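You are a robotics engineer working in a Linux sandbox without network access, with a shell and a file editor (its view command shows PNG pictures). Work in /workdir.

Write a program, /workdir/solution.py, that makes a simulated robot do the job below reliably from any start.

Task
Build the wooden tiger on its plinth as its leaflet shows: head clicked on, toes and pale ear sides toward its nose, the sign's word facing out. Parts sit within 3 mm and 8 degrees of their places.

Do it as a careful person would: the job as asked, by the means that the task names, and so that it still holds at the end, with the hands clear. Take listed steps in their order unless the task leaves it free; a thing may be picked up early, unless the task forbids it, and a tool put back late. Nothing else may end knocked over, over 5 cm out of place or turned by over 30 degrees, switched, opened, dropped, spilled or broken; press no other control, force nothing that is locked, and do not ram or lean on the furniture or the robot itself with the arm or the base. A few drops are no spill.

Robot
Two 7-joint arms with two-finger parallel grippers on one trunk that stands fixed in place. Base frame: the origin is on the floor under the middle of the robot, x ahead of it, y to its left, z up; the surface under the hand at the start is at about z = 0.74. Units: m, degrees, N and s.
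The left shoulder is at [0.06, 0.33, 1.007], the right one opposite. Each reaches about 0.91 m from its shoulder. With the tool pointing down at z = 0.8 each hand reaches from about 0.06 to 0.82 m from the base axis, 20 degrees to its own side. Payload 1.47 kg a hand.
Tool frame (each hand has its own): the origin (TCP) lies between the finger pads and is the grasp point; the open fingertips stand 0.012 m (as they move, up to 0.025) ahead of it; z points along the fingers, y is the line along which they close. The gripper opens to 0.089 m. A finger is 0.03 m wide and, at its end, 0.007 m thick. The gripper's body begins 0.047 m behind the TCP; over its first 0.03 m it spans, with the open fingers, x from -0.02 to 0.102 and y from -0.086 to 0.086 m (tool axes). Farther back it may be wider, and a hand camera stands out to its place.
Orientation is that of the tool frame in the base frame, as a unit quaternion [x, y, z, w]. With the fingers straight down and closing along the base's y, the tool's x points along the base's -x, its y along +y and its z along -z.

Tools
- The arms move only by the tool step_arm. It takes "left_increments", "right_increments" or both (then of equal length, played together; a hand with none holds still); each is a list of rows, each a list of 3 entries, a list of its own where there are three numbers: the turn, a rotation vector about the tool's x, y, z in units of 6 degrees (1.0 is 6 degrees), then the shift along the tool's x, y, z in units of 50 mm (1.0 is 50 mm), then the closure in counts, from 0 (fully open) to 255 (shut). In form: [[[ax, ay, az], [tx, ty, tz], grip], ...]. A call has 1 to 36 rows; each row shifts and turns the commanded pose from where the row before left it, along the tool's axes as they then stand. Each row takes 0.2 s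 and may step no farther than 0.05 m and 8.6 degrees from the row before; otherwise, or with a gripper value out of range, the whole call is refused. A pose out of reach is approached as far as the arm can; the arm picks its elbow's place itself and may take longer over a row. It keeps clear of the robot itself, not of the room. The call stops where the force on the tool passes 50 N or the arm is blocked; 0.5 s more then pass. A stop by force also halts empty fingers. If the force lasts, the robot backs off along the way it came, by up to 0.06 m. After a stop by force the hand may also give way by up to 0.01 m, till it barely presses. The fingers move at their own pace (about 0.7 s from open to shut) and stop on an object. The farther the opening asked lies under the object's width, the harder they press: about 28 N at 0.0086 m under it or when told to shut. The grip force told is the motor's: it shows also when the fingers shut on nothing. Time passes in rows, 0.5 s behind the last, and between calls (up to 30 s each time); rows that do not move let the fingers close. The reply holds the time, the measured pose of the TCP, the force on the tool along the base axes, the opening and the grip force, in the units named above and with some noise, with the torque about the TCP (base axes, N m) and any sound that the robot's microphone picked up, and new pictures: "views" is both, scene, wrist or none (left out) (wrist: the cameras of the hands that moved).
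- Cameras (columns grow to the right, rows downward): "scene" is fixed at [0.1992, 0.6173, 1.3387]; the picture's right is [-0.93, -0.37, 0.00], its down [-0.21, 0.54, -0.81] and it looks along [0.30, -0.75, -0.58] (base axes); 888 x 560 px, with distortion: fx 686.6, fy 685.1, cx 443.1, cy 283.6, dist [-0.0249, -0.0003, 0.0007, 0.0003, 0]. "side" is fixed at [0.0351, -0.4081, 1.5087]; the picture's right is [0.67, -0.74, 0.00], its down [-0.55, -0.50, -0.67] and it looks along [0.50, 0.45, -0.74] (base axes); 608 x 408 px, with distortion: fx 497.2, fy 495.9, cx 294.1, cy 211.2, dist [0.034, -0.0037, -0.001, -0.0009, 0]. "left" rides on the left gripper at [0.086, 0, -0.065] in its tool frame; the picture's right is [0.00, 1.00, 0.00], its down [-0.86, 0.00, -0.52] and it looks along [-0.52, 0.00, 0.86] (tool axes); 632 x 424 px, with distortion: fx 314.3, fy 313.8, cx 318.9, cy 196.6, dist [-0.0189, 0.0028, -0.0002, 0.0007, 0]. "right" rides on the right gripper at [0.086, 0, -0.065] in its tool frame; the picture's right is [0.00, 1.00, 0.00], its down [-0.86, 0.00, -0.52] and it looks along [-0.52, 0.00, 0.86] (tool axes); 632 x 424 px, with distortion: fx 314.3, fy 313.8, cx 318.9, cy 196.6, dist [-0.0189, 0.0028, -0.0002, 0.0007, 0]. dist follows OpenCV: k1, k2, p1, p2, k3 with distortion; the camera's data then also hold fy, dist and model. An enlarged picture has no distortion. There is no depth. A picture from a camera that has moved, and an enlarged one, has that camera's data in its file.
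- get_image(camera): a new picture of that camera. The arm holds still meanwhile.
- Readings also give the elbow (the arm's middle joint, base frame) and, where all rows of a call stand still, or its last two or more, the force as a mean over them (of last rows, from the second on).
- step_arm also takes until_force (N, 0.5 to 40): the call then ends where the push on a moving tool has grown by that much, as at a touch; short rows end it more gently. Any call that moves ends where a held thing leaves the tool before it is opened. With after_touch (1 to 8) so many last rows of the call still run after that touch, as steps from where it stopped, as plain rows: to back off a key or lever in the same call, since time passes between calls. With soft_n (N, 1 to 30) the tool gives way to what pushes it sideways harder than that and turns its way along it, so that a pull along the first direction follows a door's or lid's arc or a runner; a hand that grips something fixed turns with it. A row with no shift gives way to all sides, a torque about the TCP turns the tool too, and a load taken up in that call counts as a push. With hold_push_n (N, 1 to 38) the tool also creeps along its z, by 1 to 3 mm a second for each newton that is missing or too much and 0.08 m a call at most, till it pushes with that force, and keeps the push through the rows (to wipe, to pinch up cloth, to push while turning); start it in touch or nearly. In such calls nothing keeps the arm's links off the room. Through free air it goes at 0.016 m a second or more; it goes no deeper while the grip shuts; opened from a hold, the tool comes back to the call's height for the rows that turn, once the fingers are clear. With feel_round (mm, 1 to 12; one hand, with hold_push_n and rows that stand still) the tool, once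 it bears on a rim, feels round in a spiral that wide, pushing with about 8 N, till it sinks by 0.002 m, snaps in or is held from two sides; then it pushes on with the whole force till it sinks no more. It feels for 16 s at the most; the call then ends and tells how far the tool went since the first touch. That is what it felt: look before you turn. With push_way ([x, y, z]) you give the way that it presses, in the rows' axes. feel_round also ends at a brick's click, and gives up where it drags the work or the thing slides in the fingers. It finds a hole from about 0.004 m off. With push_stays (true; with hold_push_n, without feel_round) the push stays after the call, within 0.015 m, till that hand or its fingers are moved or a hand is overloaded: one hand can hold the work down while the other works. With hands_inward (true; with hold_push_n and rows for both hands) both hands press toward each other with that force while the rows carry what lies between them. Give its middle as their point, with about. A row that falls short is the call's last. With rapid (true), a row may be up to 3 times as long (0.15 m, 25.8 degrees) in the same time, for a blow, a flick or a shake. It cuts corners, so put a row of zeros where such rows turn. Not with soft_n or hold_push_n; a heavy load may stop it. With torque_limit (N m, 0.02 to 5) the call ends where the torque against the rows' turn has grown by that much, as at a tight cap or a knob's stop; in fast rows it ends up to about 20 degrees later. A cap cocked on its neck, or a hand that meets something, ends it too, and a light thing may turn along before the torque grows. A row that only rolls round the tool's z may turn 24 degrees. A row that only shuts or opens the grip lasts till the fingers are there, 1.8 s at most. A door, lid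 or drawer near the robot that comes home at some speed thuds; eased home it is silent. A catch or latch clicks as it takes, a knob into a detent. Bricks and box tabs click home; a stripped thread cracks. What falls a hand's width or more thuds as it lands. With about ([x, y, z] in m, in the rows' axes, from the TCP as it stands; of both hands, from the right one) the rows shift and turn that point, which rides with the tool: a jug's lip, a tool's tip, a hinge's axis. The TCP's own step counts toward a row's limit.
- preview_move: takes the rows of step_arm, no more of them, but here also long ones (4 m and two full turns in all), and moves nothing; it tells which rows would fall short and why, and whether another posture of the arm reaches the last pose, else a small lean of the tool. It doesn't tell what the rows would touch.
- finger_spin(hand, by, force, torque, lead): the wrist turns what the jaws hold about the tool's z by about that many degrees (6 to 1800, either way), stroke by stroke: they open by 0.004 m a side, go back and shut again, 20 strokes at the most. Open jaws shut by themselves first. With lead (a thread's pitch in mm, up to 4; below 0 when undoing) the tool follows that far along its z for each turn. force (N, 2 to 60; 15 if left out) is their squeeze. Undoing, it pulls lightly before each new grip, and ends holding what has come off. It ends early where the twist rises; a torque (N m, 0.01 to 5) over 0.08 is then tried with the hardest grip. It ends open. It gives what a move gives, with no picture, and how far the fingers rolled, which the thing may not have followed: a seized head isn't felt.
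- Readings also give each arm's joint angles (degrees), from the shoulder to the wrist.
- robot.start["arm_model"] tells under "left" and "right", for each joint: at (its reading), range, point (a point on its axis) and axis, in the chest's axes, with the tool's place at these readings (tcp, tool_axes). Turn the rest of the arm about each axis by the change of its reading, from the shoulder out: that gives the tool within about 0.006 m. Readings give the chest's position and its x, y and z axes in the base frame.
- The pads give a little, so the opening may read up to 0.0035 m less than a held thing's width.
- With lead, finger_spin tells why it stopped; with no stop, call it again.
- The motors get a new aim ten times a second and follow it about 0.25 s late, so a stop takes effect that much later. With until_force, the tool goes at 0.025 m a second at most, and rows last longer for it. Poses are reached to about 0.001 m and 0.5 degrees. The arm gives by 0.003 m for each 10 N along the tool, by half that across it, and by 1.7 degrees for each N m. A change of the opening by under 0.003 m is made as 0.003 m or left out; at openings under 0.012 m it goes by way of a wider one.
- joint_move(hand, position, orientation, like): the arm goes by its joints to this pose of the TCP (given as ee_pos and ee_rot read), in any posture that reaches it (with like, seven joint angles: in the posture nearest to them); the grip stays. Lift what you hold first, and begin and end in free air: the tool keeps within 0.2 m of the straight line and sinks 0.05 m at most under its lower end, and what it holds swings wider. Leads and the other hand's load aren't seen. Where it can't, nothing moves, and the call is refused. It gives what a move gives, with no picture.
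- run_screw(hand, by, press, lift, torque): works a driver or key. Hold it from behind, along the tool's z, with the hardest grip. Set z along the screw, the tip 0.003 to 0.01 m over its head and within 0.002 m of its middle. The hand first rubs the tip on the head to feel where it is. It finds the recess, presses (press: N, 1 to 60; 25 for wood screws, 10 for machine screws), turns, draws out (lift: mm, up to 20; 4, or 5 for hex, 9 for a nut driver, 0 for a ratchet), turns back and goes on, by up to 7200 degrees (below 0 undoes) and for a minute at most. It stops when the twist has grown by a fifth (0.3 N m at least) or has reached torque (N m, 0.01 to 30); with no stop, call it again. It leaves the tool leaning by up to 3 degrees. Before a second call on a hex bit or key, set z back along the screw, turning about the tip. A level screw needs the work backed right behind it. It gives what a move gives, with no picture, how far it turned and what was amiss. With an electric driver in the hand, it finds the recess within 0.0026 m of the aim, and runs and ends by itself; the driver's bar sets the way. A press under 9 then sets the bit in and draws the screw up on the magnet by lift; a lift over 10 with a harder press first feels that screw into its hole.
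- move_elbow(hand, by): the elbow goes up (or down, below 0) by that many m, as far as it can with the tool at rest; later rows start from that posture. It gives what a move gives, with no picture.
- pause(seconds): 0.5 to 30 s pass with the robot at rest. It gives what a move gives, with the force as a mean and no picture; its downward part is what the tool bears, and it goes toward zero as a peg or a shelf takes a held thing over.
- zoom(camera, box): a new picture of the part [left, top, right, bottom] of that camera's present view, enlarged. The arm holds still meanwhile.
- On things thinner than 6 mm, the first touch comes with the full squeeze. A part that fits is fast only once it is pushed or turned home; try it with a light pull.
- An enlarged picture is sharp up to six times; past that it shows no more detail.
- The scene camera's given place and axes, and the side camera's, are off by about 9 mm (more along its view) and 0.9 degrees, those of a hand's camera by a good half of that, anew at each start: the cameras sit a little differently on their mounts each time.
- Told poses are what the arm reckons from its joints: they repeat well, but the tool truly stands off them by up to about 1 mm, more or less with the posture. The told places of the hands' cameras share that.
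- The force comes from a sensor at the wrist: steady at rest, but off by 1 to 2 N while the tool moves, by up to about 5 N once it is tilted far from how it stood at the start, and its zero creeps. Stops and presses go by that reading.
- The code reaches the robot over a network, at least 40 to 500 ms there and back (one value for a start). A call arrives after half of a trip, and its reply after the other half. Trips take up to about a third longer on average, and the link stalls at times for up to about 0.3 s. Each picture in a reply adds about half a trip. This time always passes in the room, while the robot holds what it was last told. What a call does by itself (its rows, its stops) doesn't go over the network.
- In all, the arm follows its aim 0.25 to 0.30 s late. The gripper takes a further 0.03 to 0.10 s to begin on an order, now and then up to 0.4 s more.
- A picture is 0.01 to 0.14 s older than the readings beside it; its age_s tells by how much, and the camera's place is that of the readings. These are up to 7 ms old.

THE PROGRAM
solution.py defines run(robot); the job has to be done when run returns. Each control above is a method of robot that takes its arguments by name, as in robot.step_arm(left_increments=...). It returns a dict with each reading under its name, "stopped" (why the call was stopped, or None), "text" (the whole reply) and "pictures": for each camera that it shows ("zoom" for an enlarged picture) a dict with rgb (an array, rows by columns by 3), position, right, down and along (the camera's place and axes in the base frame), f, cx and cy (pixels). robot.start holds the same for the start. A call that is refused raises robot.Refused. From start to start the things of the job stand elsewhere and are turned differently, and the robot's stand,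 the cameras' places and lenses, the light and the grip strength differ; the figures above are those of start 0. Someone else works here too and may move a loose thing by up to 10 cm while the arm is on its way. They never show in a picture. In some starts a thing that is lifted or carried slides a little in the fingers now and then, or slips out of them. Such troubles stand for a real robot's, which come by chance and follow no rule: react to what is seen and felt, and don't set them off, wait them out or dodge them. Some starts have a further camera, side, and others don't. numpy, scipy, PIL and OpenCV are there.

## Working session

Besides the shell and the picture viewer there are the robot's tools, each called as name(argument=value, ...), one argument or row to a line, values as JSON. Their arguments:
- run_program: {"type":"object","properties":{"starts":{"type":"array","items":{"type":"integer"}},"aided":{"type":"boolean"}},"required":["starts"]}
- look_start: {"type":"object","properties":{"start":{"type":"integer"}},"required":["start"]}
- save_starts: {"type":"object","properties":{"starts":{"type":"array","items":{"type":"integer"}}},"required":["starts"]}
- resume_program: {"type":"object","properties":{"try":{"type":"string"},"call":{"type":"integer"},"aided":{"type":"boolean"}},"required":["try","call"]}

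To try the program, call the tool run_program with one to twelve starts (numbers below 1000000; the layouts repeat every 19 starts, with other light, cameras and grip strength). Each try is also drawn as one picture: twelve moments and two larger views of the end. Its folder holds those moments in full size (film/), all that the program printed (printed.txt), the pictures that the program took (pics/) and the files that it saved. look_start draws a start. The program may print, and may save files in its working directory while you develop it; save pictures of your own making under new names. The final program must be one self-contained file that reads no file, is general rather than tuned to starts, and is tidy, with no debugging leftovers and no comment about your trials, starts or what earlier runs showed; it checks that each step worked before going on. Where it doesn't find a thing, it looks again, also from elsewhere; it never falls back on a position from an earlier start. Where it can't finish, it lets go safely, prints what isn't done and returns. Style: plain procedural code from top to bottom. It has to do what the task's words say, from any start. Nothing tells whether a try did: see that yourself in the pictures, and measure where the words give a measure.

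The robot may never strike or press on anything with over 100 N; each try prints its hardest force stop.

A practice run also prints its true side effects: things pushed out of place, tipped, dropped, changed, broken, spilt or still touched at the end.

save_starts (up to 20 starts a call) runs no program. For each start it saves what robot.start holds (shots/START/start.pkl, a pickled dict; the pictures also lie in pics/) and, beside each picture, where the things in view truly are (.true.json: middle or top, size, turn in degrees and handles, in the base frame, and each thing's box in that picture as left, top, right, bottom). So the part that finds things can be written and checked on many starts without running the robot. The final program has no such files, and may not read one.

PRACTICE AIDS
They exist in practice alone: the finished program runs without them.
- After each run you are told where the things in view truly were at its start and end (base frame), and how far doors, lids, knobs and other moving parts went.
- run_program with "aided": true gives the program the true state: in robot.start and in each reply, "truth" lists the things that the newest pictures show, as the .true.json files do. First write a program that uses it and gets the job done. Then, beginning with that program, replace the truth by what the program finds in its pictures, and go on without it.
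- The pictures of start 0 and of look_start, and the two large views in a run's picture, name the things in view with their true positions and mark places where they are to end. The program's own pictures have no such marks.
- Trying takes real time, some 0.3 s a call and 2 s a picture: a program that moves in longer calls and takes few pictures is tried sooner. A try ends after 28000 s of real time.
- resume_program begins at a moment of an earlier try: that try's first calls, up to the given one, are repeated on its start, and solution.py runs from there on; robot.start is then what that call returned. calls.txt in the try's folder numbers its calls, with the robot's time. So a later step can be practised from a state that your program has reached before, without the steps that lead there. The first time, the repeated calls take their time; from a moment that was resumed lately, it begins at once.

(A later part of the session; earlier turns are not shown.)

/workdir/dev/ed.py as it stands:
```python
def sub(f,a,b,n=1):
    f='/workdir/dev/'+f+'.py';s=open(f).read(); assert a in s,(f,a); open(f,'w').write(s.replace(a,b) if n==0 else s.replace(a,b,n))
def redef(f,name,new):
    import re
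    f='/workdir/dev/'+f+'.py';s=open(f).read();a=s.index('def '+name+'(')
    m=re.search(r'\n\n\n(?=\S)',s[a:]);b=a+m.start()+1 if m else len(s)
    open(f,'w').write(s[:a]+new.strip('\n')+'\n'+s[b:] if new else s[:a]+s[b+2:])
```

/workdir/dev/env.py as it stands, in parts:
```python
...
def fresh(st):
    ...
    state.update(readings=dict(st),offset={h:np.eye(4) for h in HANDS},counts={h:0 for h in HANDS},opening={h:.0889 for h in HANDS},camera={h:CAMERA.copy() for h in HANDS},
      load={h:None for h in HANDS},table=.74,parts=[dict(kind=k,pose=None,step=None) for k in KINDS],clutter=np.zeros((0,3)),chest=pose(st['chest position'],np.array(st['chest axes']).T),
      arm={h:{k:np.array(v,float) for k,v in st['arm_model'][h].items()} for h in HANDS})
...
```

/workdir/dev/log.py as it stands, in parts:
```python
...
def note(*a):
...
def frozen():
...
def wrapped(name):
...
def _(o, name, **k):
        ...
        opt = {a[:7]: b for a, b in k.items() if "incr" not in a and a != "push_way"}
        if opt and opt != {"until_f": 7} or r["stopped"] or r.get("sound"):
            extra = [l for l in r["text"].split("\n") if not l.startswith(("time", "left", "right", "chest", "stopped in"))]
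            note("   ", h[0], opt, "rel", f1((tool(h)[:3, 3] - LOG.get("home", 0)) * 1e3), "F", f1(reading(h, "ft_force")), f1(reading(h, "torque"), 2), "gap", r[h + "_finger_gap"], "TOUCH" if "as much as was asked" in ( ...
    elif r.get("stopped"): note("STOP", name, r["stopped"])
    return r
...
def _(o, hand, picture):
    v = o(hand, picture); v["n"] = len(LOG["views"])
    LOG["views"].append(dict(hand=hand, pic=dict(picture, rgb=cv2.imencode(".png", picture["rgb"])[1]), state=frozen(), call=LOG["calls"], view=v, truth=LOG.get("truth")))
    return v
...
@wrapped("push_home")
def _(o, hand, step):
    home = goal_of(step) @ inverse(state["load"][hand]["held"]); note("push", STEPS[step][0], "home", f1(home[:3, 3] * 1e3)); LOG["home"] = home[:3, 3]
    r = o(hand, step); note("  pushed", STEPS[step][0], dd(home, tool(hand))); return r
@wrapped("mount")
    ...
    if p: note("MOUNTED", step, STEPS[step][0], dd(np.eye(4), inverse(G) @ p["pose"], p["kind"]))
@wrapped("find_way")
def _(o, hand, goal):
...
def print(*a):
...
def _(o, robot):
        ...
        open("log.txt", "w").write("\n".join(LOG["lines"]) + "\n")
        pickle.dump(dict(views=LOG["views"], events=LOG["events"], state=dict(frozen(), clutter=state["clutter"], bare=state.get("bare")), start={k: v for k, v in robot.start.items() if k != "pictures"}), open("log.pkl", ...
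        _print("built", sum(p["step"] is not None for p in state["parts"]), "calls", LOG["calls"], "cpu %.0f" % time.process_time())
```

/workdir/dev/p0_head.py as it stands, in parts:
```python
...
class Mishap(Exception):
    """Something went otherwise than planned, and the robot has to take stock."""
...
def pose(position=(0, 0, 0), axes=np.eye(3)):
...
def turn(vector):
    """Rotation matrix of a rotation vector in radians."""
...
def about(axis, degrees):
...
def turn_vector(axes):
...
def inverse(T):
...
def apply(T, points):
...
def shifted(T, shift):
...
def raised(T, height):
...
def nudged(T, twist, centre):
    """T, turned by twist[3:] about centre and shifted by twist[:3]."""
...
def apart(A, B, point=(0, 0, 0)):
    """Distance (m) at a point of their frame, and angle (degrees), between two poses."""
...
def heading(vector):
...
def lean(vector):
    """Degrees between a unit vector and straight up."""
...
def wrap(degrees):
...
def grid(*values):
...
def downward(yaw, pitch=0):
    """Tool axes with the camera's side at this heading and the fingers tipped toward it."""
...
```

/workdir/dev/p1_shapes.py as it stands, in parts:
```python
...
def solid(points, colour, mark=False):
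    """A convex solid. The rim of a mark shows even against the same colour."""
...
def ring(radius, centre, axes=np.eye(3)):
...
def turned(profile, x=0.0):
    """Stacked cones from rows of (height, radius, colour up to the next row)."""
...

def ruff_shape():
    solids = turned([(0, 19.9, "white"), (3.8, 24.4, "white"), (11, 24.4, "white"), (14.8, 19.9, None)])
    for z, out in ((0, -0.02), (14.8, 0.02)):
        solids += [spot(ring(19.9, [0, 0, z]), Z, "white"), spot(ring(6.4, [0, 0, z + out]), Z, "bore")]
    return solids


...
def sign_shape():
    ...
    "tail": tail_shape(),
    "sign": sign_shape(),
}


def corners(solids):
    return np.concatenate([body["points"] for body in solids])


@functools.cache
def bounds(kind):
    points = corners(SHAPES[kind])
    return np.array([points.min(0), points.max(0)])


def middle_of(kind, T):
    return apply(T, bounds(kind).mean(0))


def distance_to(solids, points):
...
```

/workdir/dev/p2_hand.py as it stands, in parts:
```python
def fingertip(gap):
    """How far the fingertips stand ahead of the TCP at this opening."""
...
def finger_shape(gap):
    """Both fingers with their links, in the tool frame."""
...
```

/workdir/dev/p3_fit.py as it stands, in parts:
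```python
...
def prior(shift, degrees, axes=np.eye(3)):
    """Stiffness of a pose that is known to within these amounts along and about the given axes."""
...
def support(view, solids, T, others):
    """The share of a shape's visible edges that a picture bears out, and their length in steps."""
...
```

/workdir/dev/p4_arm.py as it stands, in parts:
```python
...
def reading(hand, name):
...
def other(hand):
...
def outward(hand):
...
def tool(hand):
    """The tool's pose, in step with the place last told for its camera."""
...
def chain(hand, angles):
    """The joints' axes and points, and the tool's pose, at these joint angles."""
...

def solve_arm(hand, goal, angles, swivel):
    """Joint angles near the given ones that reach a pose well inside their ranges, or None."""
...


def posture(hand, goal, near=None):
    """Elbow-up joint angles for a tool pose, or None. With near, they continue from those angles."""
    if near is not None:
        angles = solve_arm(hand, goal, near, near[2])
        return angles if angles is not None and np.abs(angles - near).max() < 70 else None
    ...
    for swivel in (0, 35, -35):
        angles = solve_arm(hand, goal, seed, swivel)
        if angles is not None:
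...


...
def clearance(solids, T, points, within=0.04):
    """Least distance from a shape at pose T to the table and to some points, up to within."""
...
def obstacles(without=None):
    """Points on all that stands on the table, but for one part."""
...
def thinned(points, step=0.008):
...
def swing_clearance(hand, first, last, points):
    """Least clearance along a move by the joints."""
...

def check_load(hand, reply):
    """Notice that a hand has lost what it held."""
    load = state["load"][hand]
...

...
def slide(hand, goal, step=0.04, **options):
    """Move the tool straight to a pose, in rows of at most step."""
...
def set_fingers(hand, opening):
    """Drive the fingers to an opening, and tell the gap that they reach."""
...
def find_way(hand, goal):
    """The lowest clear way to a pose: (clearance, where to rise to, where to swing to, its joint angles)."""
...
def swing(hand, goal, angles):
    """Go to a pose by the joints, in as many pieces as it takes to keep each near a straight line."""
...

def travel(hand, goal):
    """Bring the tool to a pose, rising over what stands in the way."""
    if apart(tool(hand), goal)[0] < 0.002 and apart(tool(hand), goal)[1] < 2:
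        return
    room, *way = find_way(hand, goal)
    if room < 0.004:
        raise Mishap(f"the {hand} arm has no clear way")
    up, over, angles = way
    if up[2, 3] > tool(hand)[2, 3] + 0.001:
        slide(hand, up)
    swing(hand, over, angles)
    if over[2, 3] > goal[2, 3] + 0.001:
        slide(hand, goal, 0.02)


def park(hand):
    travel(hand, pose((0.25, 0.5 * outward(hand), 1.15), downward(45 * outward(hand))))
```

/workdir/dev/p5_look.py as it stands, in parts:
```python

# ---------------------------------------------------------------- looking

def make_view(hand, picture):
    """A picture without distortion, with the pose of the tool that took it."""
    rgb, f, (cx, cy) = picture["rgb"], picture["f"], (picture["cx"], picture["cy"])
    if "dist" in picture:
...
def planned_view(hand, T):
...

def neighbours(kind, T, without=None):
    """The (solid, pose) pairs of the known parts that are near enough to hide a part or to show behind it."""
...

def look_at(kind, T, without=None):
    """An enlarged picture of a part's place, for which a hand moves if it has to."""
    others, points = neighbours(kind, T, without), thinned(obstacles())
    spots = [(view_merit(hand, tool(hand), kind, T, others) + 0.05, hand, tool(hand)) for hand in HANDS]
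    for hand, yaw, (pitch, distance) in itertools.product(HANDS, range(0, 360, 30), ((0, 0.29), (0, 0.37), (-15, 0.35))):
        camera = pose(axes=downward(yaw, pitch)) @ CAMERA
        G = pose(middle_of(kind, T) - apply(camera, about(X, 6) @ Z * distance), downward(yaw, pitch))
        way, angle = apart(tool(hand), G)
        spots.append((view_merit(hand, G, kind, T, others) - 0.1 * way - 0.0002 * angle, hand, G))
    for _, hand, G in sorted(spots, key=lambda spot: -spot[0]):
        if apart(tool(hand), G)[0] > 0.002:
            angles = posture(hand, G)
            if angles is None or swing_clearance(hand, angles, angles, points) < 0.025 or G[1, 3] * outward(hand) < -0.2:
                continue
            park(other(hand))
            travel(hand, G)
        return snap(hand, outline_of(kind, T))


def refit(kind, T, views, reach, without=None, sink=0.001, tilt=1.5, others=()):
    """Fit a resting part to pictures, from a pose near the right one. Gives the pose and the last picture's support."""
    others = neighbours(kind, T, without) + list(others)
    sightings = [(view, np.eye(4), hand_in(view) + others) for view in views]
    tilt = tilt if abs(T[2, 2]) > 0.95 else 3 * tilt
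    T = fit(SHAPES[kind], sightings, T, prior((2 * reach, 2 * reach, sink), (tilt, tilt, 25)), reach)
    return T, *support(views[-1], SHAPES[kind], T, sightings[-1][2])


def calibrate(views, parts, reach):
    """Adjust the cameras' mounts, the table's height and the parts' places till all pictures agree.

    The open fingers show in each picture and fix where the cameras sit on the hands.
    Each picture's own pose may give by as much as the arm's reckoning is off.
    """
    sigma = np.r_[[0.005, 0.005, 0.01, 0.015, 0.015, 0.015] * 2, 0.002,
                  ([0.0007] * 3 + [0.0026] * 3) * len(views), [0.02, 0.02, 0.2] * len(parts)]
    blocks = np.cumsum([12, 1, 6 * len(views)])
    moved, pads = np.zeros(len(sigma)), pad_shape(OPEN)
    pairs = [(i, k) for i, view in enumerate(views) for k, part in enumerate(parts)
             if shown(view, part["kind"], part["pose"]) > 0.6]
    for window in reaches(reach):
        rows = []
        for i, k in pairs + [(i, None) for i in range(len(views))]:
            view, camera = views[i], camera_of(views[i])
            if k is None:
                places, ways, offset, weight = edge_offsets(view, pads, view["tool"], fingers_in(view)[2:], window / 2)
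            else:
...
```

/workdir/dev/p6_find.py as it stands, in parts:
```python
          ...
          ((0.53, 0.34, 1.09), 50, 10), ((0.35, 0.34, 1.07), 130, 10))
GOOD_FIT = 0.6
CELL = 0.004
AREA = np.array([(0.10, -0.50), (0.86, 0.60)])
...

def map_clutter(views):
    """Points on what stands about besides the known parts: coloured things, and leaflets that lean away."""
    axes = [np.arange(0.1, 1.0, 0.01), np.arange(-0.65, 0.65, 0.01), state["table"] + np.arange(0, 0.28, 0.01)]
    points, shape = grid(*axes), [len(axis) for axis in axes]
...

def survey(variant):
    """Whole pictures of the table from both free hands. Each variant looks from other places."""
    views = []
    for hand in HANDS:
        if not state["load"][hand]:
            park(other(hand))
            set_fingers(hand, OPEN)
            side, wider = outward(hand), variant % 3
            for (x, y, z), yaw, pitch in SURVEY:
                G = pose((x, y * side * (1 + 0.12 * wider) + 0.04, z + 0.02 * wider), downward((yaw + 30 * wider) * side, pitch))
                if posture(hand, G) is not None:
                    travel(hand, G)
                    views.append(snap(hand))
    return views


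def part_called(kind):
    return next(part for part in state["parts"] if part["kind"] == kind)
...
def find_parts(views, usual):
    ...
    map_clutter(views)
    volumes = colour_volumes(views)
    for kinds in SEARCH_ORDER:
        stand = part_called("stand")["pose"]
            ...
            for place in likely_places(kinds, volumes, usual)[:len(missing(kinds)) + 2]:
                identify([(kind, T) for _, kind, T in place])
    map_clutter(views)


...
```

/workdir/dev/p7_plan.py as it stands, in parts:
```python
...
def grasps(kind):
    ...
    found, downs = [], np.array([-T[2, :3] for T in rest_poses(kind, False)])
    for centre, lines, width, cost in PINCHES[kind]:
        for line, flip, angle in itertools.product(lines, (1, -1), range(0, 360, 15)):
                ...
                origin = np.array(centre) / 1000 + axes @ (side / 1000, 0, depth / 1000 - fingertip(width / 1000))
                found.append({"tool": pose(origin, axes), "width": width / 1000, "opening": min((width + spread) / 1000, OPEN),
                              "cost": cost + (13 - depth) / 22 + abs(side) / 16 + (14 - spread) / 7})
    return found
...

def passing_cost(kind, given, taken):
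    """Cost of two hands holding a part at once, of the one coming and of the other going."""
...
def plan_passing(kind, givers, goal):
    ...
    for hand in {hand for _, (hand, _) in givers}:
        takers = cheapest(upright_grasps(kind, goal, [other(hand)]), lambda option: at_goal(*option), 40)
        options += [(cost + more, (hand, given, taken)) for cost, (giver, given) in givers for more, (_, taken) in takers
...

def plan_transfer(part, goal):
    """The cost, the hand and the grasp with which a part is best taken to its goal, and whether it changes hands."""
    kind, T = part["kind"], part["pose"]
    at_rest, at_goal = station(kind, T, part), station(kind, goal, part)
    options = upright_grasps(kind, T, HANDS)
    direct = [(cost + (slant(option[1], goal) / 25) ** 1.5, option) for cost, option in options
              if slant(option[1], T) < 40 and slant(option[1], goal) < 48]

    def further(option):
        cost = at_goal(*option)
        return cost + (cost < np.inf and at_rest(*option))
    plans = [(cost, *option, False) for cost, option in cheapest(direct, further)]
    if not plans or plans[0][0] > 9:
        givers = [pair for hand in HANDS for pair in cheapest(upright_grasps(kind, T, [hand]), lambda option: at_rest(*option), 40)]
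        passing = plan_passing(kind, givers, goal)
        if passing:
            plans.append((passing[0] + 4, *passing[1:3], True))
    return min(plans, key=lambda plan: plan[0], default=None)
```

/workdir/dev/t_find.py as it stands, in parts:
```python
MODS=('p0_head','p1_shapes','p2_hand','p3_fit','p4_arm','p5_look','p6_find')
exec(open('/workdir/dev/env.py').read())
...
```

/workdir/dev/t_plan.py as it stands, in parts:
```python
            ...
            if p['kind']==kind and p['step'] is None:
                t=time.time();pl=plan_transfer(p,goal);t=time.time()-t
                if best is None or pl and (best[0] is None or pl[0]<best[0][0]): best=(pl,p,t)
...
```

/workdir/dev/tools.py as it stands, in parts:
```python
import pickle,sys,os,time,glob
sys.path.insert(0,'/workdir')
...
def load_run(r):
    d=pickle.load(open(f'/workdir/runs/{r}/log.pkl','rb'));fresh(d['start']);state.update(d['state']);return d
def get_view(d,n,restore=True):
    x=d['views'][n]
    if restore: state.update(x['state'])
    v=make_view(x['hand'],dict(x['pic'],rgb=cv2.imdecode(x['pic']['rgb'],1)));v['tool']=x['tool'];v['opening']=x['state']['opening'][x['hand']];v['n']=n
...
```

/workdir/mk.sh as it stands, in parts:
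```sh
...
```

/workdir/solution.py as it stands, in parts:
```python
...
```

View /workdir/pics/a.png

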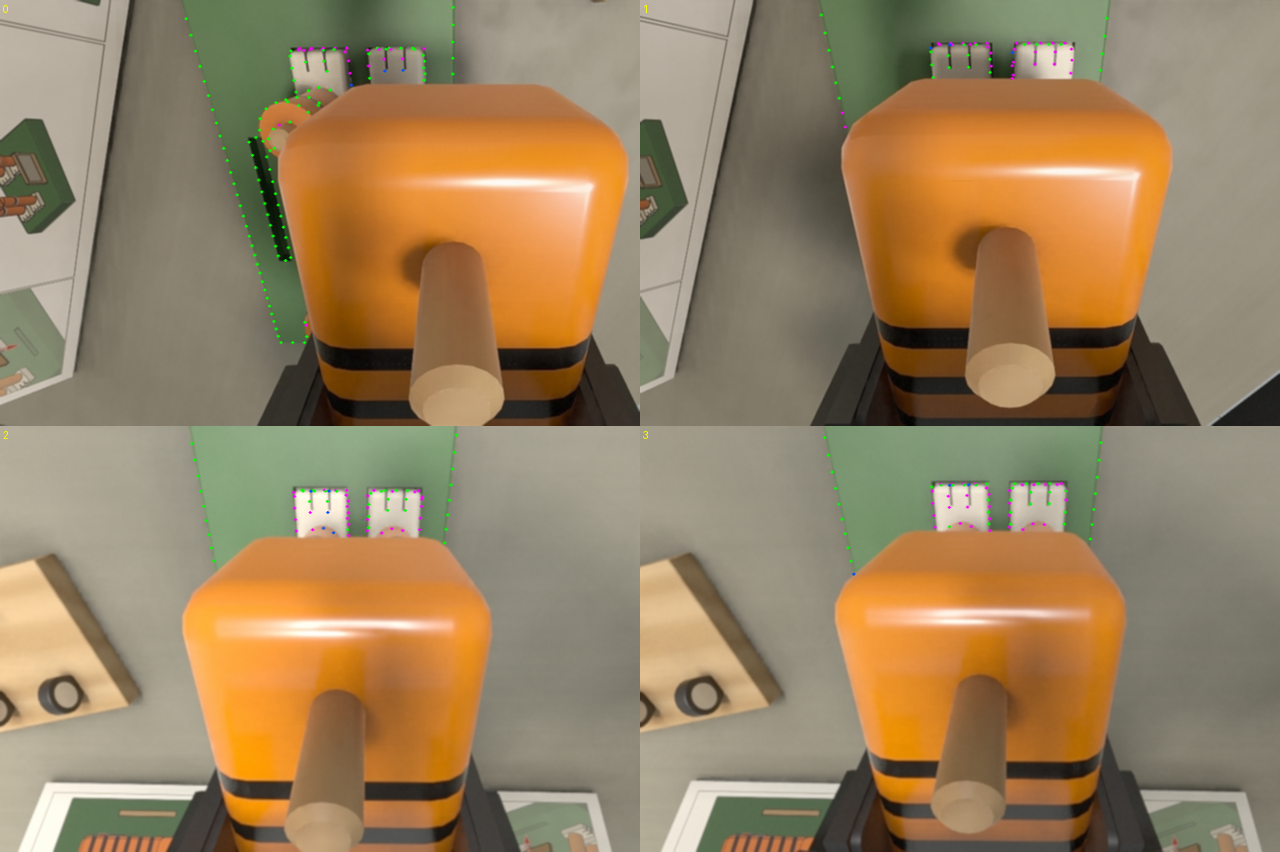

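```bash
cd /workdir/dev && cp -r /workdir/dev /workdir/keep/dev_ctx2 && cat > e1.py <<'E'
from ed import *
redef('p1_shapes','ruff_shape','''
def ruff_shape():
    solids = turned([(0, 19.9, "white"), (4, 24.4, "white"), (10.8, 24.4, "white"), (14.8, 19.9, None)])
    crown = solid(np.r_[ring(24.45, [0, 0, 10.8]), ring(19.95, [0, 0, 14.82])], "white", mark=True)
    return solids + [crown, spot(ring(6.5, [0, 0, 14.84]), Z, "bore")]
''')
sub('p1_shapes','''    "sign": sign_shape(),
}
''','''    "sign": sign_shape(),
}
# The leaflet's steps: the part, what it goes onto, its place there (mm) and how far it sinks in (mm).
STEPS = [
    ("front leg", "plinth", (-56.2, 32, 14), 7),
    ("front leg", "plinth", (-56.2, -2.1, 14), 7),
    ("hind leg", "plinth", (40, 32, 14), 7),
    ("hind leg", "plinth", (40, -2.1, 14), 7),
    ("body", "plinth", (-2.1, 15, 72), 11),
    ("ruff", "body", (-48, 0, 52), 27),
    ("head", "body", (-48, 0, 66.8), 12.2),
    ("ear", "head", (4, 15.5, 36), 10),
    ("ear", "head", (4, -15.5, 36), 10),
    ("tail", "body", (54.3, 0, 40), 12),
    ("sign", "plinth", (0, -40.2, 9), 12),
]
LEGS, BODY, RUFF, HEAD = range(4), 4, 5, 6
''')
redef('p4_arm','solve_arm','''
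def solve_arm(hand, goal, angles, swivel, margins):
    """Joint angles near the given ones that reach a pose and keep margins to the joints' ends, or None."""
    low, high = state["arm"][hand]["range"].T + margins * [[1], [-1]]
    for count in range(40):
        axes, points, T = chain(hand, angles)
        error = np.r_[goal[:3, 3] - T[:3, 3], 0.3 * turn_vector(goal[:3, :3] @ T[:3, :3].T)]
        if np.linalg.norm(error) < 0.0005 and count > 8:
            return angles if low[6] < angles[6] < high[6] else None
        slopes = np.r_[np.cross(axes, T[:3, 3] - points).T, 0.3 * axes.T]
        back = slopes.T @ np.linalg.inv(slopes @ slopes.T + 2e-4 * np.eye(6))
        ease = np.clip(angles, low + 8, high - 8) - angles
        ease[2] = 0.5 * (swivel - angles[2])
        step = np.degrees(back @ error) + (count < 14) * (np.eye(7) - back @ slopes) @ ease
        angles = angles + step * min(1, 25 / max(np.abs(step).max(), 1e-9))
        angles = np.r_[np.clip(angles, low, high)[:6], wrap(angles[6])]
    return None
''')
sub('p4_arm','''    if near is not None:
        angles = solve_arm(hand, goal, near, near[2])''','''    margins = np.array([(12, 12, 12, 30, 12, 12, 12), (12, 12, 12, 8, 12, 12, 12)])
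    if near is not None:
        angles = solve_arm(hand, goal, near, near[2], np.maximum(margins - 9, 3))''')
sub('p4_arm','solve_arm(hand, goal, seed, swivel)','solve_arm(hand, goal, seed, swivel, margins)')
redef('p4_arm','check_load','''
def check_loads(mover, reply):
    """Notice that a hand has lost what it held."""
    for hand, load in state["load"].items():
        told = hand == mover and "left the tool" in (reply["stopped"] or "")
        if load and (told or reading(hand, "finger_gap") < load["width"] / 2):
            state["load"][hand], state["opening"][hand] = None, 0.0
            raise Mishap(f"the {load['part']['kind']} slipped out of the fingers")
''')
sub('p4_arm','    check_load(hand, reply)\n','    check_loads(hand, reply)\n')
redef('p4_arm','travel','''
def travel(hand, goal):
    """Bring the tool to a pose, rising over what stands in the way."""
    if apart(tool(hand), goal)[0] < 0.002 and apart(tool(hand), goal)[1] < 2:
        return
    room, *way = find_way(hand, goal)
    while room < 0.012 and tool(hand)[2, 3] < 1.05:
        before = tool(hand)[2, 3]
        slide(hand, shifted(tool(hand), 0.08 * Z))
        room, *way = find_way(hand, goal)
        if tool(hand)[2, 3] < before + 0.04:
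            break
    if room < 0.004:
        raise Mishap(f"the {hand} arm has no clear way")
    up, over, angles = way
    if up[2, 3] > tool(hand)[2, 3] + 0.001:
        slide(hand, up)
    swing(hand, over, angles)
    if over[2, 3] > goal[2, 3] + 0.001:
        slide(hand, goal, 0.02)
''')
redef('p5_look','neighbours','''
def shape_of(kind):
    """A part's solids. The plinth is seen as one piece with the legs that stand in it."""
    legs = [STEPS[part["step"]] for part in state["parts"] if kind == "plinth" and part["step"] in LEGS]
    return SHAPES[kind] + [solid(body["points"] * 1000 + place, body["colour"], body["mark"])
                           for leg, _, place, _ in legs for body in SHAPES[leg]]


def neighbours(kind, T, without=None):
    """The (solid, pose) pairs of the known parts that are near enough to hide a part or to show behind it."""
    near, own = [], cKDTree(apply(T, SKINS[kind][::20]))
    for part in state["parts"]:
        place = part["pose"]
        if kind == "plinth" and part["step"] is not None:
            place = None if part["step"] in LEGS else T @ part["seat"]
        if place is not None and part is not without:
            if own.query(apply(place, SKINS[part["kind"]][::20]))[0].min() < 0.07:
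                near += [(body, place) for body in SHAPES[part["kind"]]]
    return near
''')
redef('p5_look','look_at','''
def look_at(kind, T, without=None):
    """An enlarged picture of a part's place, for which a hand moves if it has to. None if it can't be seen."""
    others, points = neighbours(kind, T, without), thinned(obstacles())
    spots = [(view_merit(hand, tool(hand), kind, T, others) + 0.05, hand, tool(hand)) for hand in HANDS]
    stances = ((0, 0.29), (0, 0.37), (-15, 0.35))
    for hand, yaw, (pitch, distance) in itertools.product(HANDS, range(0, 360, 30), stances):
        axes = downward(yaw + 13 * state["mishaps"], pitch)
        G = pose(middle_of(kind, T) - apply(pose(axes=axes) @ CAMERA, about(X, 6) @ Z * distance), axes)
        way, angle = apart(tool(hand), G)
        spots.append((view_merit(hand, G, kind, T, others) - 0.1 * way - 0.0002 * angle, hand, G))
    for merit, hand, G in sorted(spots, key=lambda spot: -spot[0]):
        if merit < 0.1:
            break
        if apart(tool(hand), G)[0] > 0.002:
            angles = posture(hand, G) if G[1, 3] * outward(hand) > -0.2 else None
            if angles is None or swing_clearance(hand, angles, angles, points) < 0.025:
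                continue
            park(other(hand))
            travel(hand, G)
        return snap(hand, outline_of(kind, T))
    return None
''')
redef('p5_look','refit','''
def refit(kind, T, views, reach, without=None, sink=0.001, tilt=1.5, others=()):
    """Fit a resting part to pictures, from a pose near the right one. Gives the pose and the last picture's support."""
    solids, others = shape_of(kind), neighbours(kind, T, without) + list(others)
    sightings = [(view, np.eye(4), hand_in(view) + others) for view in views]
    tilt = tilt if abs(T[2, 2]) > 0.95 else 3 * tilt
    T = fit(solids, sightings, T, prior((2 * reach, 2 * reach, sink), (tilt, tilt, 25)), reach)
    return T, *support(views[-1], solids, T, sightings[-1][2])


def first_good(fits):
    """The first (pose, support, ...) fit that is well borne out, or else the best one."""
    best = next(fits)
    while best[1] < 0.78 and (found := next(fits, None)):
        best = max(best, found, key=lambda candidate: candidate[1] - 0.04 * (candidate is found))
    return best


def measure(part, views, reach, **options):
    """A part's pose from pictures of its place. Raises a mishap if it is not there."""
    shifts = np.r_[[0 * Z], ring(1.5 * reach, 0)[::4]]
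    T, share, _ = first_good(refit(part["kind"], shifted(part["pose"], shift), views, reach, part, **options)
                             for shift in shifts)
    if share < GOOD_FIT:
        raise Mishap(f"the {part['kind']} is not where it was")
    return T
''')
sub('p5_look','''# ---------------------------------------------------------------- looking
''','''# ---------------------------------------------------------------- looking

GOOD_FIT = 0.6

''')
sub('p6_find','GOOD_FIT = 0.6\n','')
redef('p6_find','survey','''
def survey(variant):
    """Whole pictures of the table from both hands. Each variant looks from other places."""
    views = []
    for hand in HANDS:
        park(other(hand))
        if not state["load"][hand]:
            set_fingers(hand, OPEN)
        side = outward(hand)
        for (x, y, z), yaw, pitch in SURVEY:
            place = (x, y * side * (1 + 0.12 * variant) + 0.04, z + 0.02 * variant)
            G = pose(place, downward((yaw + 30 * variant) * side, pitch))
            if posture(hand, G) is not None:
                travel(hand, G)
                views.append(snap(hand))
    return views
''')
sub('p6_find','''    map_clutter(views)
    volumes = colour_volumes(views)
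''','''    volumes = colour_volumes(views)
''')
sub('p6_find','''                identify([(kind, T) for _, kind, T in place])
    map_clutter(views)
''','''                identify([(kind, T) for _, kind, T in place])
''')
sub('p7_plan','    for centre, lines, width, cost in PINCHES[kind]:','    for pinch, (centre, lines, width, cost) in enumerate(PINCHES[kind]):')
sub('p7_plan','''                found.append({"tool": pose(origin, axes), "width": width / 1000, "opening": min((width + spread) / 1000, OPEN),
''','''                found.append({"tool": pose(origin, axes), "pinch": pinch, "width": width / 1000,
                              "opening": min((width + spread) / 1000, OPEN),
''')
sub('p7_plan','''def passing_cost(''','''def varied_grasps(kind, T, hand, cost):
    """The few best (cost, (hand, grasp)) pairs for each place at which a part at T can be pinched."""
    options = upright_grasps(kind, T, [hand])
    groups = [[pair for pair in options if pair[1][1]["pinch"] == pinch] for pinch in range(len(PINCHES[kind]))]
    count = max(8, 70 // len(groups))
    return [pair for group in groups for pair in cheapest(group, lambda option: cost(*option), count)]


def passing_cost(''')
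sub('p7_plan','takers = cheapest(upright_grasps(kind, goal, [other(hand)]), lambda option: at_goal(*option), 40)','takers = varied_grasps(kind, goal, other(hand), at_goal)')
redef('p7_plan','plan_transfer','''
def plan_transfer(part, goal):
    """The cost, the hand and the grasp with which a part is best taken up for its goal, or None.

    It goes there directly, or by way of the other hand, or is first moved to where there is more room.
    """
    kind, T = part["kind"], part["pose"]
    at_rest, at_goal = station(kind, T, part), station(kind, goal, part)
    direct = [(cost + (slant(grasp, goal) / 25) ** 1.5, (hand, grasp)) for cost, (hand, grasp) in upright_grasps(kind, T, HANDS)
              if slant(grasp, T) < 40 and slant(grasp, goal) < 48]

    def further(option):
        cost = at_goal(*option)
        return cost + (cost < np.inf and at_rest(*option))
    plans = [(cost, *option) for cost, option in cheapest(direct, further)]
    if not plans or plans[0][0] > 9:
        givers = [pair for hand in HANDS for pair in varied_grasps(kind, T, hand, at_rest)]
        plans += [(cost + 14, *option) for cost, option in givers]
        passing = plan_passing(kind, givers, goal)
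        if passing:
            plans.append((passing[0] + 4, *passing[1:3]))
    return min(plans, key=lambda plan: plan[0], default=None)


def plan_setting_down(hand, grasp, kind):
    """A pose on a free piece of the table at which a held part can be left, or None."""
    points, reach = obstacles(), np.linalg.norm(np.diff(bounds(kind), axis=0)) / 2
    spots = state["bare"][::3]
    room = cKDTree(points[:, :2]).query(spots[:, :2])[0] - reach
    costs = 60 * np.maximum(0, 0.06 - room) + 3 * np.linalg.norm(spots[:, :2] - (0.45, 0.15 * outward(hand)), axis=1)
    level = turn(np.cross(grasp["tool"][:3, 2], -Z) + 1e-9).dot(np.eye(3))
    as_held = pose(axes=Rotation.align_vectors([-Z], [grasp["tool"][:3, 2]])[0].as_matrix())
    as_held = shifted(as_held, -apply(as_held, corners(SHAPES[kind]))[:, 2].min() * Z)
    options = [(costs[k] + (slant(grasp, rest) / 25) ** 1.5 + 4 * (rest is as_held), pose(spots[k], about(Z, yaw)) @ rest)
               for rest in rest_poses(kind, False) + [as_held] if slant(grasp, rest) < 50
               for k in np.argsort(costs)[:60] if room[k] > 0.01 for yaw in range(0, 360, 45)]
    solids, points = PALM + finger_shape(grasp["opening"]), thinned(points)

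    def further(T):
        room = min(clearance(solids, shifted(T @ grasp["tool"], lift * Z), points) for lift in (0.012, STAND_OFF))
        return np.inf if room < 0.008 else strain(hand, T @ grasp["tool"], Z, points)
    return next((T for _, T in cheapest(options, further)), None)
''')
sub('p7_plan','''    level = turn(np.cross(grasp["tool"][:3, 2], -Z) + 1e-9).dot(np.eye(3))
''','')
E
python e1.py && cat > p8_build.py <<'E'


# ---------------------------------------------------------------- handling

def look_in_hand(hand, reach):
    """Measure how the held part sits in the fingers, where it may have slid or swung. Tells whether it shows."""
    load = state["load"][hand]
    kind, T = load["part"]["kind"], tool(hand) @ load["held"]
    view = snap(hand, np.r_[outline_of(kind, T), outline_of(kind, shifted(T, -reach * Z))])
    others, down = fingers_in(view) + neighbours(kind, T), -view["tool"][2, :3] * (1, 0, 1)
    stiffness, pads = prior((0.003, 0.0005, 0.003), (1.5, 5, 4)), (fingertip(load["width"]) - 0.006) * Z

    def fitted(drop, swing):
        start = nudged(load["held"], np.r_[drop * down, np.radians(swing) * Y], pads)
        held = fit(SHAPES[kind], [(view, view["tool"], others)], start, stiffness, reach)
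        return held, support(view, SHAPES[kind], view["tool"] @ held, others)[0]
    held, share = first_good(fitted(drop, swing) for swing in (0, -15, 15, -35, 35) for drop in (0, 0.008))
    if share > 0.55:
        load["held"] = held
    return share > 0.55


def take(hand, part, grasp, way, others=()):
    """Close the fingers on a part, coming at it against the direction way and steering by pictures."""
    kind, views = part["kind"], []
    set_fingers(hand, grasp["opening"])
    outside = shifted(part["pose"] @ grasp["tool"], way * STAND_OFF)
    travel(hand, outside)
    try:
        for reach, back in ((0.006, 0.015), (0.002, 0)):
            views.append(snap(hand, outline_of(kind, part["pose"])))
            part["pose"] = measure(part, views, reach, sink=0.004 if others else 0.0015, others=others)
            G = part["pose"] @ grasp["tool"]
            G = shifted(G, max(0, 0.0015 - clearance(finger_shape(grasp["width"]), G, np.zeros((0, 3)))) * Z)
            if back:
                outside = shifted(G, way * STAND_OFF)
                slide(hand, shifted(G, way * 0.045))
            if apart(tool(hand), G)[0] > 0.0008:
                slide(hand, G, 0.005, until_force=7)
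        gap = set_fingers(hand, 0)
        if not -0.0055 < gap - grasp["width"] < 0.003:
            raise Mishap(f"the fingers did not close on the {kind} as they should")
    except Mishap:
        grasp["cost"] += 1
        set_fingers(hand, grasp["opening"])
        slide(hand, outside, 0.02)
        raise
    held = inverse(G) @ part["pose"]
    held = shifted(held, -(held @ grasp["tool"])[1, 3] * Y)
    state["load"][hand] = {"part": part, "held": held, "width": gap, "opening": grasp["opening"], "misses": 0}
    part["pose"] = None


def let_go(hand, way):
    """Open the fingers and back off along a direction."""
    load, state["load"][hand] = state["load"][hand], None
    set_fingers(hand, load["opening"])
    slide(hand, shifted(tool(hand), way * STAND_OFF), 0.02)


def present_grasp(hand):
    load = state["load"][hand]
    return {"tool": inverse(load["held"]), "width": load["width"], "opening": load["opening"], "fits": True}


def set_aside(hand):
    """Put the held part down on a free piece of the table."""
    load = state["load"][hand]
    part = load["part"]
    T = plan_setting_down(hand, present_grasp(hand), part["kind"])
    if T is None:
        raise Mishap(f"there is no free place for the {part['kind']}")
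    park(other(hand))
    travel(hand, shifted(T, 0.04 * Z) @ inverse(load["held"]))
    look_in_hand(hand, 0.005)
    slide(hand, shifted(T, 0.025 * Z) @ inverse(load["held"]), 0.01)
    slide(hand, shifted(T, -0.01 * Z) @ inverse(load["held"]), 0.0015, touch=True, until_force=4)
    part["pose"] = T
    let_go(hand, Z)
    part["pose"] = measure(part, [snap(hand, outline_of(part["kind"], T))], 0.006)


def pass_over(giver, goal):
    """Pass the held part to the other hand, in a grasp that suits its goal. Tells whether there was a way to."""
    taker, load = other(giver), state["load"][giver]
    part = load["part"]
    for _ in range(3):
        plan = plan_passing(part["kind"], [(0, (giver, present_grasp(giver)))], goal)
        if plan is None:
            return False
        *_, grasp, T = plan
        planned = load["held"]
        park(taker)
        travel(giver, T @ inverse(planned))
        if not look_in_hand(giver, 0.005):
            return False
        if passing_cost(part["kind"], present_grasp(giver), grasp) < np.inf and apart(planned, load["held"])[1] < 10:
            break
    part["pose"] = tool(giver) @ load["held"]
    try:
        take(taker, part, grasp, -(part["pose"] @ grasp["tool"])[:3, 2],
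             [(body, tool(giver)) for body in PALM + finger_shape(load["width"])])
    finally:
        part["pose"] = None
    let_go(giver, -tool(giver)[:3, 2])
    return True


# ---------------------------------------------------------------- building

# Where to tap for a hole, in two rounds: at its measured place and close round it, then farther out.
TAPS = (np.r_[[0 * Z], ring(0.0008, 0)[[0, 12, 4, 16, 8, 20]]], np.r_[[0 * Z], ring(0.0015, 0)[1::2]])


def goal_of(step):
    _, host, place, _ = STEPS[step]
    return part_called(host)["pose"] @ pose(np.array(place) / 1000)


def built(step):
    return next((part for part in state["parts"] if part["step"] == step), None)


def in_place(step, T):
    distance, angle = apart(T, goal_of(step), bounds(STEPS[step][0]).mean(0))
    return distance < 0.003 and (lean(T[:3, 2]) if step == RUFF else angle) < 7


def suits(hand, step):
    """Whether a hand can put its part in place as it holds it now."""
    grasp, goal = present_grasp(hand), goal_of(step)
    return slant(grasp, goal) < 52 and station(STEPS[step][0], goal, None)(hand, grasp) < np.inf


def sighting_place(hand, G, host):
    """A tool pose near G from which the held part hides little of the part that is to take it."""
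    kind, points = host["kind"], thinned(obstacles())
    others, near = neighbours(kind, host["pose"], host), posture(hand, G)
    options = []
    for shift in grid((-0.12, -0.08, -0.04, 0, 0.04), (-0.12, -0.06, 0, 0.06, 0.12), (0.01, 0.04, 0.07)):
        spot = shifted(G, about(Z, heading(G[:3, 0])) @ shift)
        seen = shown(planned_view(hand, spot), kind, host["pose"], others)
        options.append((2 * np.linalg.norm(shift) - np.sqrt(seen), spot))

    def further(spot):
        angles = posture(hand, spot, near)
        return np.inf if angles is None else 60 * max(0, 0.02 - swing_clearance(hand, angles, angles, points))
    return next((spot for _, spot in cheapest(options, further)), G)


def settle(hand, T):
    """Move the held part to a pose, and on till its foot stands truly there."""
    held = state["load"][hand]["held"]
    for _ in range(4):
        slide(hand, T @ inverse(held), 0.003)
        if np.linalg.norm(((tool(hand) @ held) - T)[:2, 3]) < 0.00025:
            break


def press(hand, force):
    """Push straight down up to a force, then take the load off the arm. Tells whether something clicked."""
    reply = slide(hand, shifted(tool(hand), -(0.0004 * force + 0.004) * Z), 0.001, touch=True, until_force=force)
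    return bool(reply.get("heard"))


def push_home(hand, step, taps):
    """Lower the held part into its place, tapping round for it where it lands on the rim. Tells whether it went in."""
    goal, held, depth = goal_of(step), state["load"][hand]["held"], STEPS[step][3] / 1000
    height, inside = depth, depth - (0.0017 if step == HEAD else 0.0035)
    for offset in taps:
        aim = goal @ pose(offset)
        settle(hand, shifted(aim, (max(height, depth) + 0.002) * Z))
        slide(hand, shifted(aim, -0.003 * Z) @ inverse(held), 0.0007, touch=True, until_force=4)
        height = (tool(hand) @ held - goal)[2, 3]
        if height < inside:
            if height > 0.001 and step != HEAD:
                press(hand, 8)
            return step == HEAD or (tool(hand) @ held - goal)[2, 3] < 0.003
    return False


def click_head(hand):
    """Press the head on with the shut fingertips, which does not depend on how firmly the pads hold."""
    head = part_called("head")
    across = head["pose"][:3, :3] @ X * np.sign(tool(hand)[:3, 0] @ head["pose"][:3, 0])
    top = apply(head["pose"], (0, 0, bounds("head")[1, 2] + fingertip(0)))
    G = pose(top, downward(heading(across)))
    travel(hand, shifted(G, 0.05 * Z))
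    set_fingers(hand, 0)
    slide(hand, shifted(G, 0.006 * Z), 0.01)
    slide(hand, shifted(G, -0.006 * Z), 0.001, touch=True, until_force=4)
    clicked = press(hand, 30)
    slide(hand, shifted(G, 0.06 * Z), 0.01)
    set_fingers(hand, OPEN)
    return clicked


def mount(hand, step):
    """Put the held part in its place, and see that it sits there."""
    kind, host_kind, _, depth = STEPS[step]
    load, host, views = state["load"][hand], part_called(host_kind), []
    part = load["part"]

    def over(height):
        return shifted(goal_of(step), (depth / 1000 + height) * Z) @ inverse(load["held"])
    park(other(hand))
    travel(hand, sighting_place(hand, over(0.02), host))
    for reach in (0.006, 0.003):
        if not look_in_hand(hand, reach) or not suits(hand, step):
            load["misses"] += 1
            return
        views.insert(0, snap(hand, outline_of(host_kind, host["pose"])))
        set_pose(host, measure(host, views, reach, tilt=0.5))
        if len(views) == 1:
            travel(hand, over(0.012))
    if not push_home(hand, step, TAPS[load["misses"] % 2]):
        load["misses"] += 1
        slide(hand, over(0.02), 0.005)
        return
    clicked = step == HEAD and press(hand, 22)
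    part["pose"] = goal_of(step)
    let_go(hand, Z)
    if step == HEAD and not clicked:
        part["pose"] = measure(part, [snap(hand, outline_of(kind, part["pose"]))], 0.008, sink=0.008)
        clicked = click_head(hand)
        part["pose"] = goal_of(step)
    part["pose"] = measure(part, [snap(hand, outline_of(kind, part["pose"]))], 0.004, sink=0.003)
    if not clicked and not in_place(step, part["pose"]):
        raise Mishap(f"the {kind} does not sit in its place")
    part["step"] = step
    set_pose(part, part["pose"])


def fetch(step):
    """Pick up the part for a step."""
    kind, goal = STEPS[step][0], goal_of(step)
    plans = [(plan, part) for part in state["parts"] if part["kind"] == kind and part["step"] is None
             and part["pose"] is not None and (plan := plan_transfer(part, goal))]
    if not plans:
        raise Mishap(f"there is no way to take up the {kind}")
    (_, hand, grasp), part = min(plans, key=lambda pair: pair[0][0])
    park(other(hand))
    take(hand, part, grasp, Z)
    slide(hand, shifted(tool(hand), 0.03 * Z), 0.01)


def advance(step):
    """Do the next thing that a step needs."""
    hand = next((hand for hand in HANDS if state["load"][hand]), None)
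    load = state["load"].get(hand)
    if load is None:
        fetch(step)
    elif load["part"]["kind"] != STEPS[step][0] or load["misses"] > 3:
        set_aside(hand)
    elif suits(hand, step):
        mount(hand, step)
    elif not (look_in_hand(hand, 0.005) and pass_over(hand, goal_of(step))):
        set_aside(hand)


def confirm(part):
    """Look whether a part is still where it was and faces the same way. Forget its place if it has gone."""
    kind, T = part["kind"], part["pose"]
    view = None if T is None else look_at(kind, T, part)
    if view is not None:
        ways = (0, 180) if kind in ("ear", "sign") else (0,)
        fits = [refit(kind, T @ pose(axes=about(Z, yaw)), [view], 0.005, part, 0.002) for yaw in ways]
        T, share, _ = max(fits, key=lambda found: (found[1] - 0.45) * found[2])
        if kind != "plinth" and (share < GOOD_FIT or part["step"] is not None and not sits(part["step"], T)):
            part["step"] = None
        set_pose(part, T if share >= GOOD_FIT else None)


def sits(step, T):
    """Whether a part is on the tiger, as far as a look from afar can tell."""
    distance, angle = apart(T, built(step)["pose"], bounds(STEPS[step][0]).mean(0))
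    return distance < 0.007 and (step == RUFF or angle < 9)


def inspect():
    """Look over the tiger, but for the parts that later ones hold down."""
    for step in reversed(range(len(STEPS))):
        if built(step) and not (step in LEGS and built(BODY) or step in (BODY, RUFF) and built(HEAD)):
            confirm(built(step))


def take_stock():
    """Find out where every part is, and look again from elsewhere for those that are missing."""
    for hand in HANDS:
        if tool(hand)[2, 3] < 1.0:
            slide(hand, raised(tool(hand), 1.0))
    for variant in range(3):
        views, fresh = survey(variant), not state["calibrated"]
        state["calibrated"] = state["calibrated"] or set_up_cameras(views)
        if state["calibrated"]:
            map_clutter(views)
            if variant == 0 and not fresh:
                for part in state["parts"]:
                    if part["step"] is None:
                        confirm(part)
                inspect()
            find_parts(views, usual=fresh)
            map_clutter(views)
        if not missing():
            break


def next_step():
    """The first step that is still to do and has its part at hand, or None. The head and all under it come first."""
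    for step, (kind, *_) in enumerate(STEPS):
        if not built(step):
            loose = [part for part in state["parts"] if part["kind"] == kind and part["step"] is None]
            if len(loose) > len(missing([kind])) and not missing(["plinth"]):
                return step
            if step <= HEAD:
                break
    return None


def begin(robot):
    start = robot.start
    state.update(
        robot=robot, readings=dict(start), table=0.74, clutter=np.zeros((0, 3)), calibrated=False, mishaps=0,
        chest=pose(start["chest position"], np.transpose(start["chest axes"])),
        arm={hand: {key: np.array(value, float) for key, value in start["arm_model"][hand].items()} for hand in HANDS},
        camera=dict.fromkeys(HANDS, CAMERA), offset=dict.fromkeys(HANDS, np.eye(4)), opening=dict.fromkeys(HANDS, OPEN),
        counts=dict.fromkeys(HANDS, 0), load=dict.fromkeys(HANDS),
        parts=[{"kind": kind, "pose": None, "step": None} for kind in ["plinth", "stand"] + [step[0] for step in STEPS]])
    state["lens"] = {hand: make_view(hand, start["pictures"][hand]) for hand in HANDS}


def finish():
    """Put down what the hands still hold, take them clear and say what is not done."""
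    for hand in HANDS:
        try:
            if state["load"][hand]:
                set_aside(hand)
            park(hand)
        except Mishap as what:
            print(f"At the end, {what}.")
    undone = [STEPS[step][0] for step in range(len(STEPS)) if not built(step)]
    print(f"Not put on: {', '.join(undone)}." if undone else "The tiger is built.")


def run(robot):
    begin(robot)
    unsure = True
    for _ in range(70):
        try:
            if unsure:
                take_stock()
                unsure = False
            if next_step() is None:
                break
            advance(next_step())
            if next_step() is None:
                inspect()
                unsure = bool(missing())
        except Mishap as what:
            print(f"Taking stock, since {what}.")
            unsure, state["mishaps"] = True, state["mishaps"] + 1
            if state["mishaps"] > 4:
                break
    finish()
E
python - <<'E'
from ed import *
sub('p8_build','''        gap = set_fingers(hand, 0)
        if not''','''        held = inverse(tool(hand)) @ part["pose"]
        gap = set_fingers(hand, 0)
        if not''')
sub('p8_build','''    held = inverse(G) @ part["pose"]
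''','')
sub('p8_build','''        for reach, back in ((0.006, 0.015), (0.002, 0)):''','''        for reach in (0.006, 0.002):''')
sub('p8_build','            if back:\n','            if len(views) == 1:\n')
sub('log','''def _(o, hand, step):
    home = goal_of''','''def _(o, hand, step, *a):
    home = goal_of''')
sub('log','r = o(hand, step); note("  pushed"','r = o(hand, step, *a); note("  pushed"')
sub('log','if opt and opt != {"until_f": 7} or r["stopped"] or r.get("sound"):','if opt and opt != {"until_f": 7} or r["stopped"] or r.get("heard"):')
sub('log','''    elif r.get("stopped"): note("STOP", name, r["stopped"])''','''    elif r.get("stopped") or r.get("heard"): note("STOP", name, r["stopped"], r.get("heard"), [f1(tool(h)[:3, 3] * 1e3, 0) for h in HANDS])''')
sub('log','state=frozen(), call','state=frozen(), readings={k: v for k, v in state["readings"].items() if k.startswith(("left", "right", "time"))}, call')
sub('log','''@wrapped("find_way")''','''@wrapped("set_aside")
def _(o, hand): note("SET ASIDE", hand); o(hand)
@wrapped("pass_over")
def _(o, hand, goal): note("PASS", hand); r = o(hand, goal); note("  passed", r); return r
@wrapped("plan_transfer")
def _(o, part, goal):
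    t = time.process_time(); r = o(part, goal); note("  plan", part["kind"], r and "%.1f" % r[0], "cpu %.0f" % (time.process_time() - t)); return r
@wrapped("find_way")''')
sub('log','''dict(views=LOG["views"],''','''dict(readings={k: v for k, v in state["readings"].items() if k.startswith(("left", "right", "time"))}, views=LOG["views"],''')
sub('tools',"state.update(d['state']);return d","state.update(d['state']);state['readings'].update(d.get('readings',{}));state['lens']={h:get_view(d,k,False) for k,h in enumerate(HANDS)};return d")
sub('tools',"    if restore: state.update(x['state'])","    if restore: state.update(copy.deepcopy(x['state']));state['readings'].update(x.get('readings',{}))")
sub('tools','import pickle,sys,os,time,glob','import pickle,sys,os,time,glob,copy')
sub('tools','table=.74,','table=.74,mishaps=0,')
E
cd /workdir; ./mk.sh log; cat dev/t_plan.py
```

```text
1885 solution.py
exec(open('/workdir/dev/env.py').read())
res=pickle.load(open('/workdir/keep/surv.pkl','rb'))
for s in [int(a) for a in sys.argv[1:]] or STARTS:
    V,T=survey_data(s);state['camera']=res[s]['camera'];state['table']=res[s]['table']
    state['parts']=[dict(kind=p['kind'],pose=p['pose'],step=None) for p in res[s]['parts']]
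    old=pickle.load(open('/tmp/found%d.pkl'%s,'rb'))[0]
    state['parts'].append(dict([p for p in old['parts'] if p['kind']=='tail'][0],step=None))
    p=state['parts'][-1];p['pose']=refit('tail',p['pose'],sorted(V,key=lambda v:shown(v,'tail',p['pose'])/project(v,p['pose'][:3,3])[1])[-3:],.005,p)[0]
    map_clutter(V);o=[];t0=time.time()
    for i,(kind,*_) in enumerate(STEPS):
        goal=goal_of(i);best=None
        for p in state['parts']:
            if p['kind']==kind and p['step'] is None:
                t=time.time();pl=plan_transfer(p,goal);t=time.time()-t
                if best is None or pl and (best[0] is None or pl[0]<best[0][0]): best=(pl,p,t)
        pl,p,t=best
        o.append('%s:'%kind[:2]+('NONE' if pl is None else '%.1f%s%s%s'%(pl[0],pl[1][0],'*'*pl[3],'/%d'%slant(pl[2],p['pose']) if slant(pl[2],p['pose'])>6 else ''))+('(%ds)'%t if t>2 else ''))
        p['pose'],p['step']=goal,i
    print(s,'%ds'%(time.time()-t0),' '.join(o),flush=True)Traceback (most recent call last):
  File "<stdin>", line 29, in <module>
  File "/workdir/dev/ed.py", line 2, in sub
    f='/workdir/dev/'+f+'.py';s=open(f).read(); assert a in s,(f,a); open(f,'w').write(s.replace(a,b) if n==0 else s.replace(a,b,n))
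                                                       ^^^^^^
AssertionError: ('/workdir/dev/tools.py', 'table=.74,')
```

```bash
cd /workdir/dev && export OMP_NUM_THREADS=1 OPENBLAS_NUM_THREADS=1 && sed -i 's/table=.74,/table=.74,mishaps=0,/' env.py && sed -i "s/,'\*'\*pl\[3\],/,'',/" t_plan.py && cd .. && ./mk.sh log && (python dev/t_plan.py 0 4 7 & python dev/t_plan.py 9 10 13; wait)
```

```text
1885 solution.py
9 10s fr:0.0l fr:0.0l hi:0.0l hi:0.1r bo:0.4l ru:1.3r he:0.0r ea:0.2r ea:0.3r ta:NONE si:3.4l/14(2s)
0 17s fr:0.0l fr:0.2r hi:0.0l hi:0.0l bo:0.4l ru:1.3l he:0.1l ea:1.5r ea:2.1l/14 ta:5.0r(2s) si:4.5r/14(3s)
10 11s fr:0.0l fr:0.0r hi:0.0l hi:0.0l bo:0.4l ru:1.3r he:0.2r ea:0.9r ea:1.1l ta:4.8r si:3.4l/15
13 13s fr:0.0l fr:0.1l hi:0.0l hi:0.6l bo:0.4l ru:1.2r he:0.0l ea:0.2r ea:0.3r ta:6.4r(3s) si:3.4l/15
4 19s fr:0.5l(3s) fr:0.6r(2s) hi:0.0l hi:0.1r bo:0.4l ru:1.3l he:0.1r ea:0.2r ea:0.3r ta:9.1r(2s) si:3.3r/14
7 7s fr:0.0l fr:0.0l hi:0.0l hi:0.1l bo:0.4l ru:1.5l he:0.0r ea:0.2r ea:0.3r ta:NONE si:3.6r/14
```

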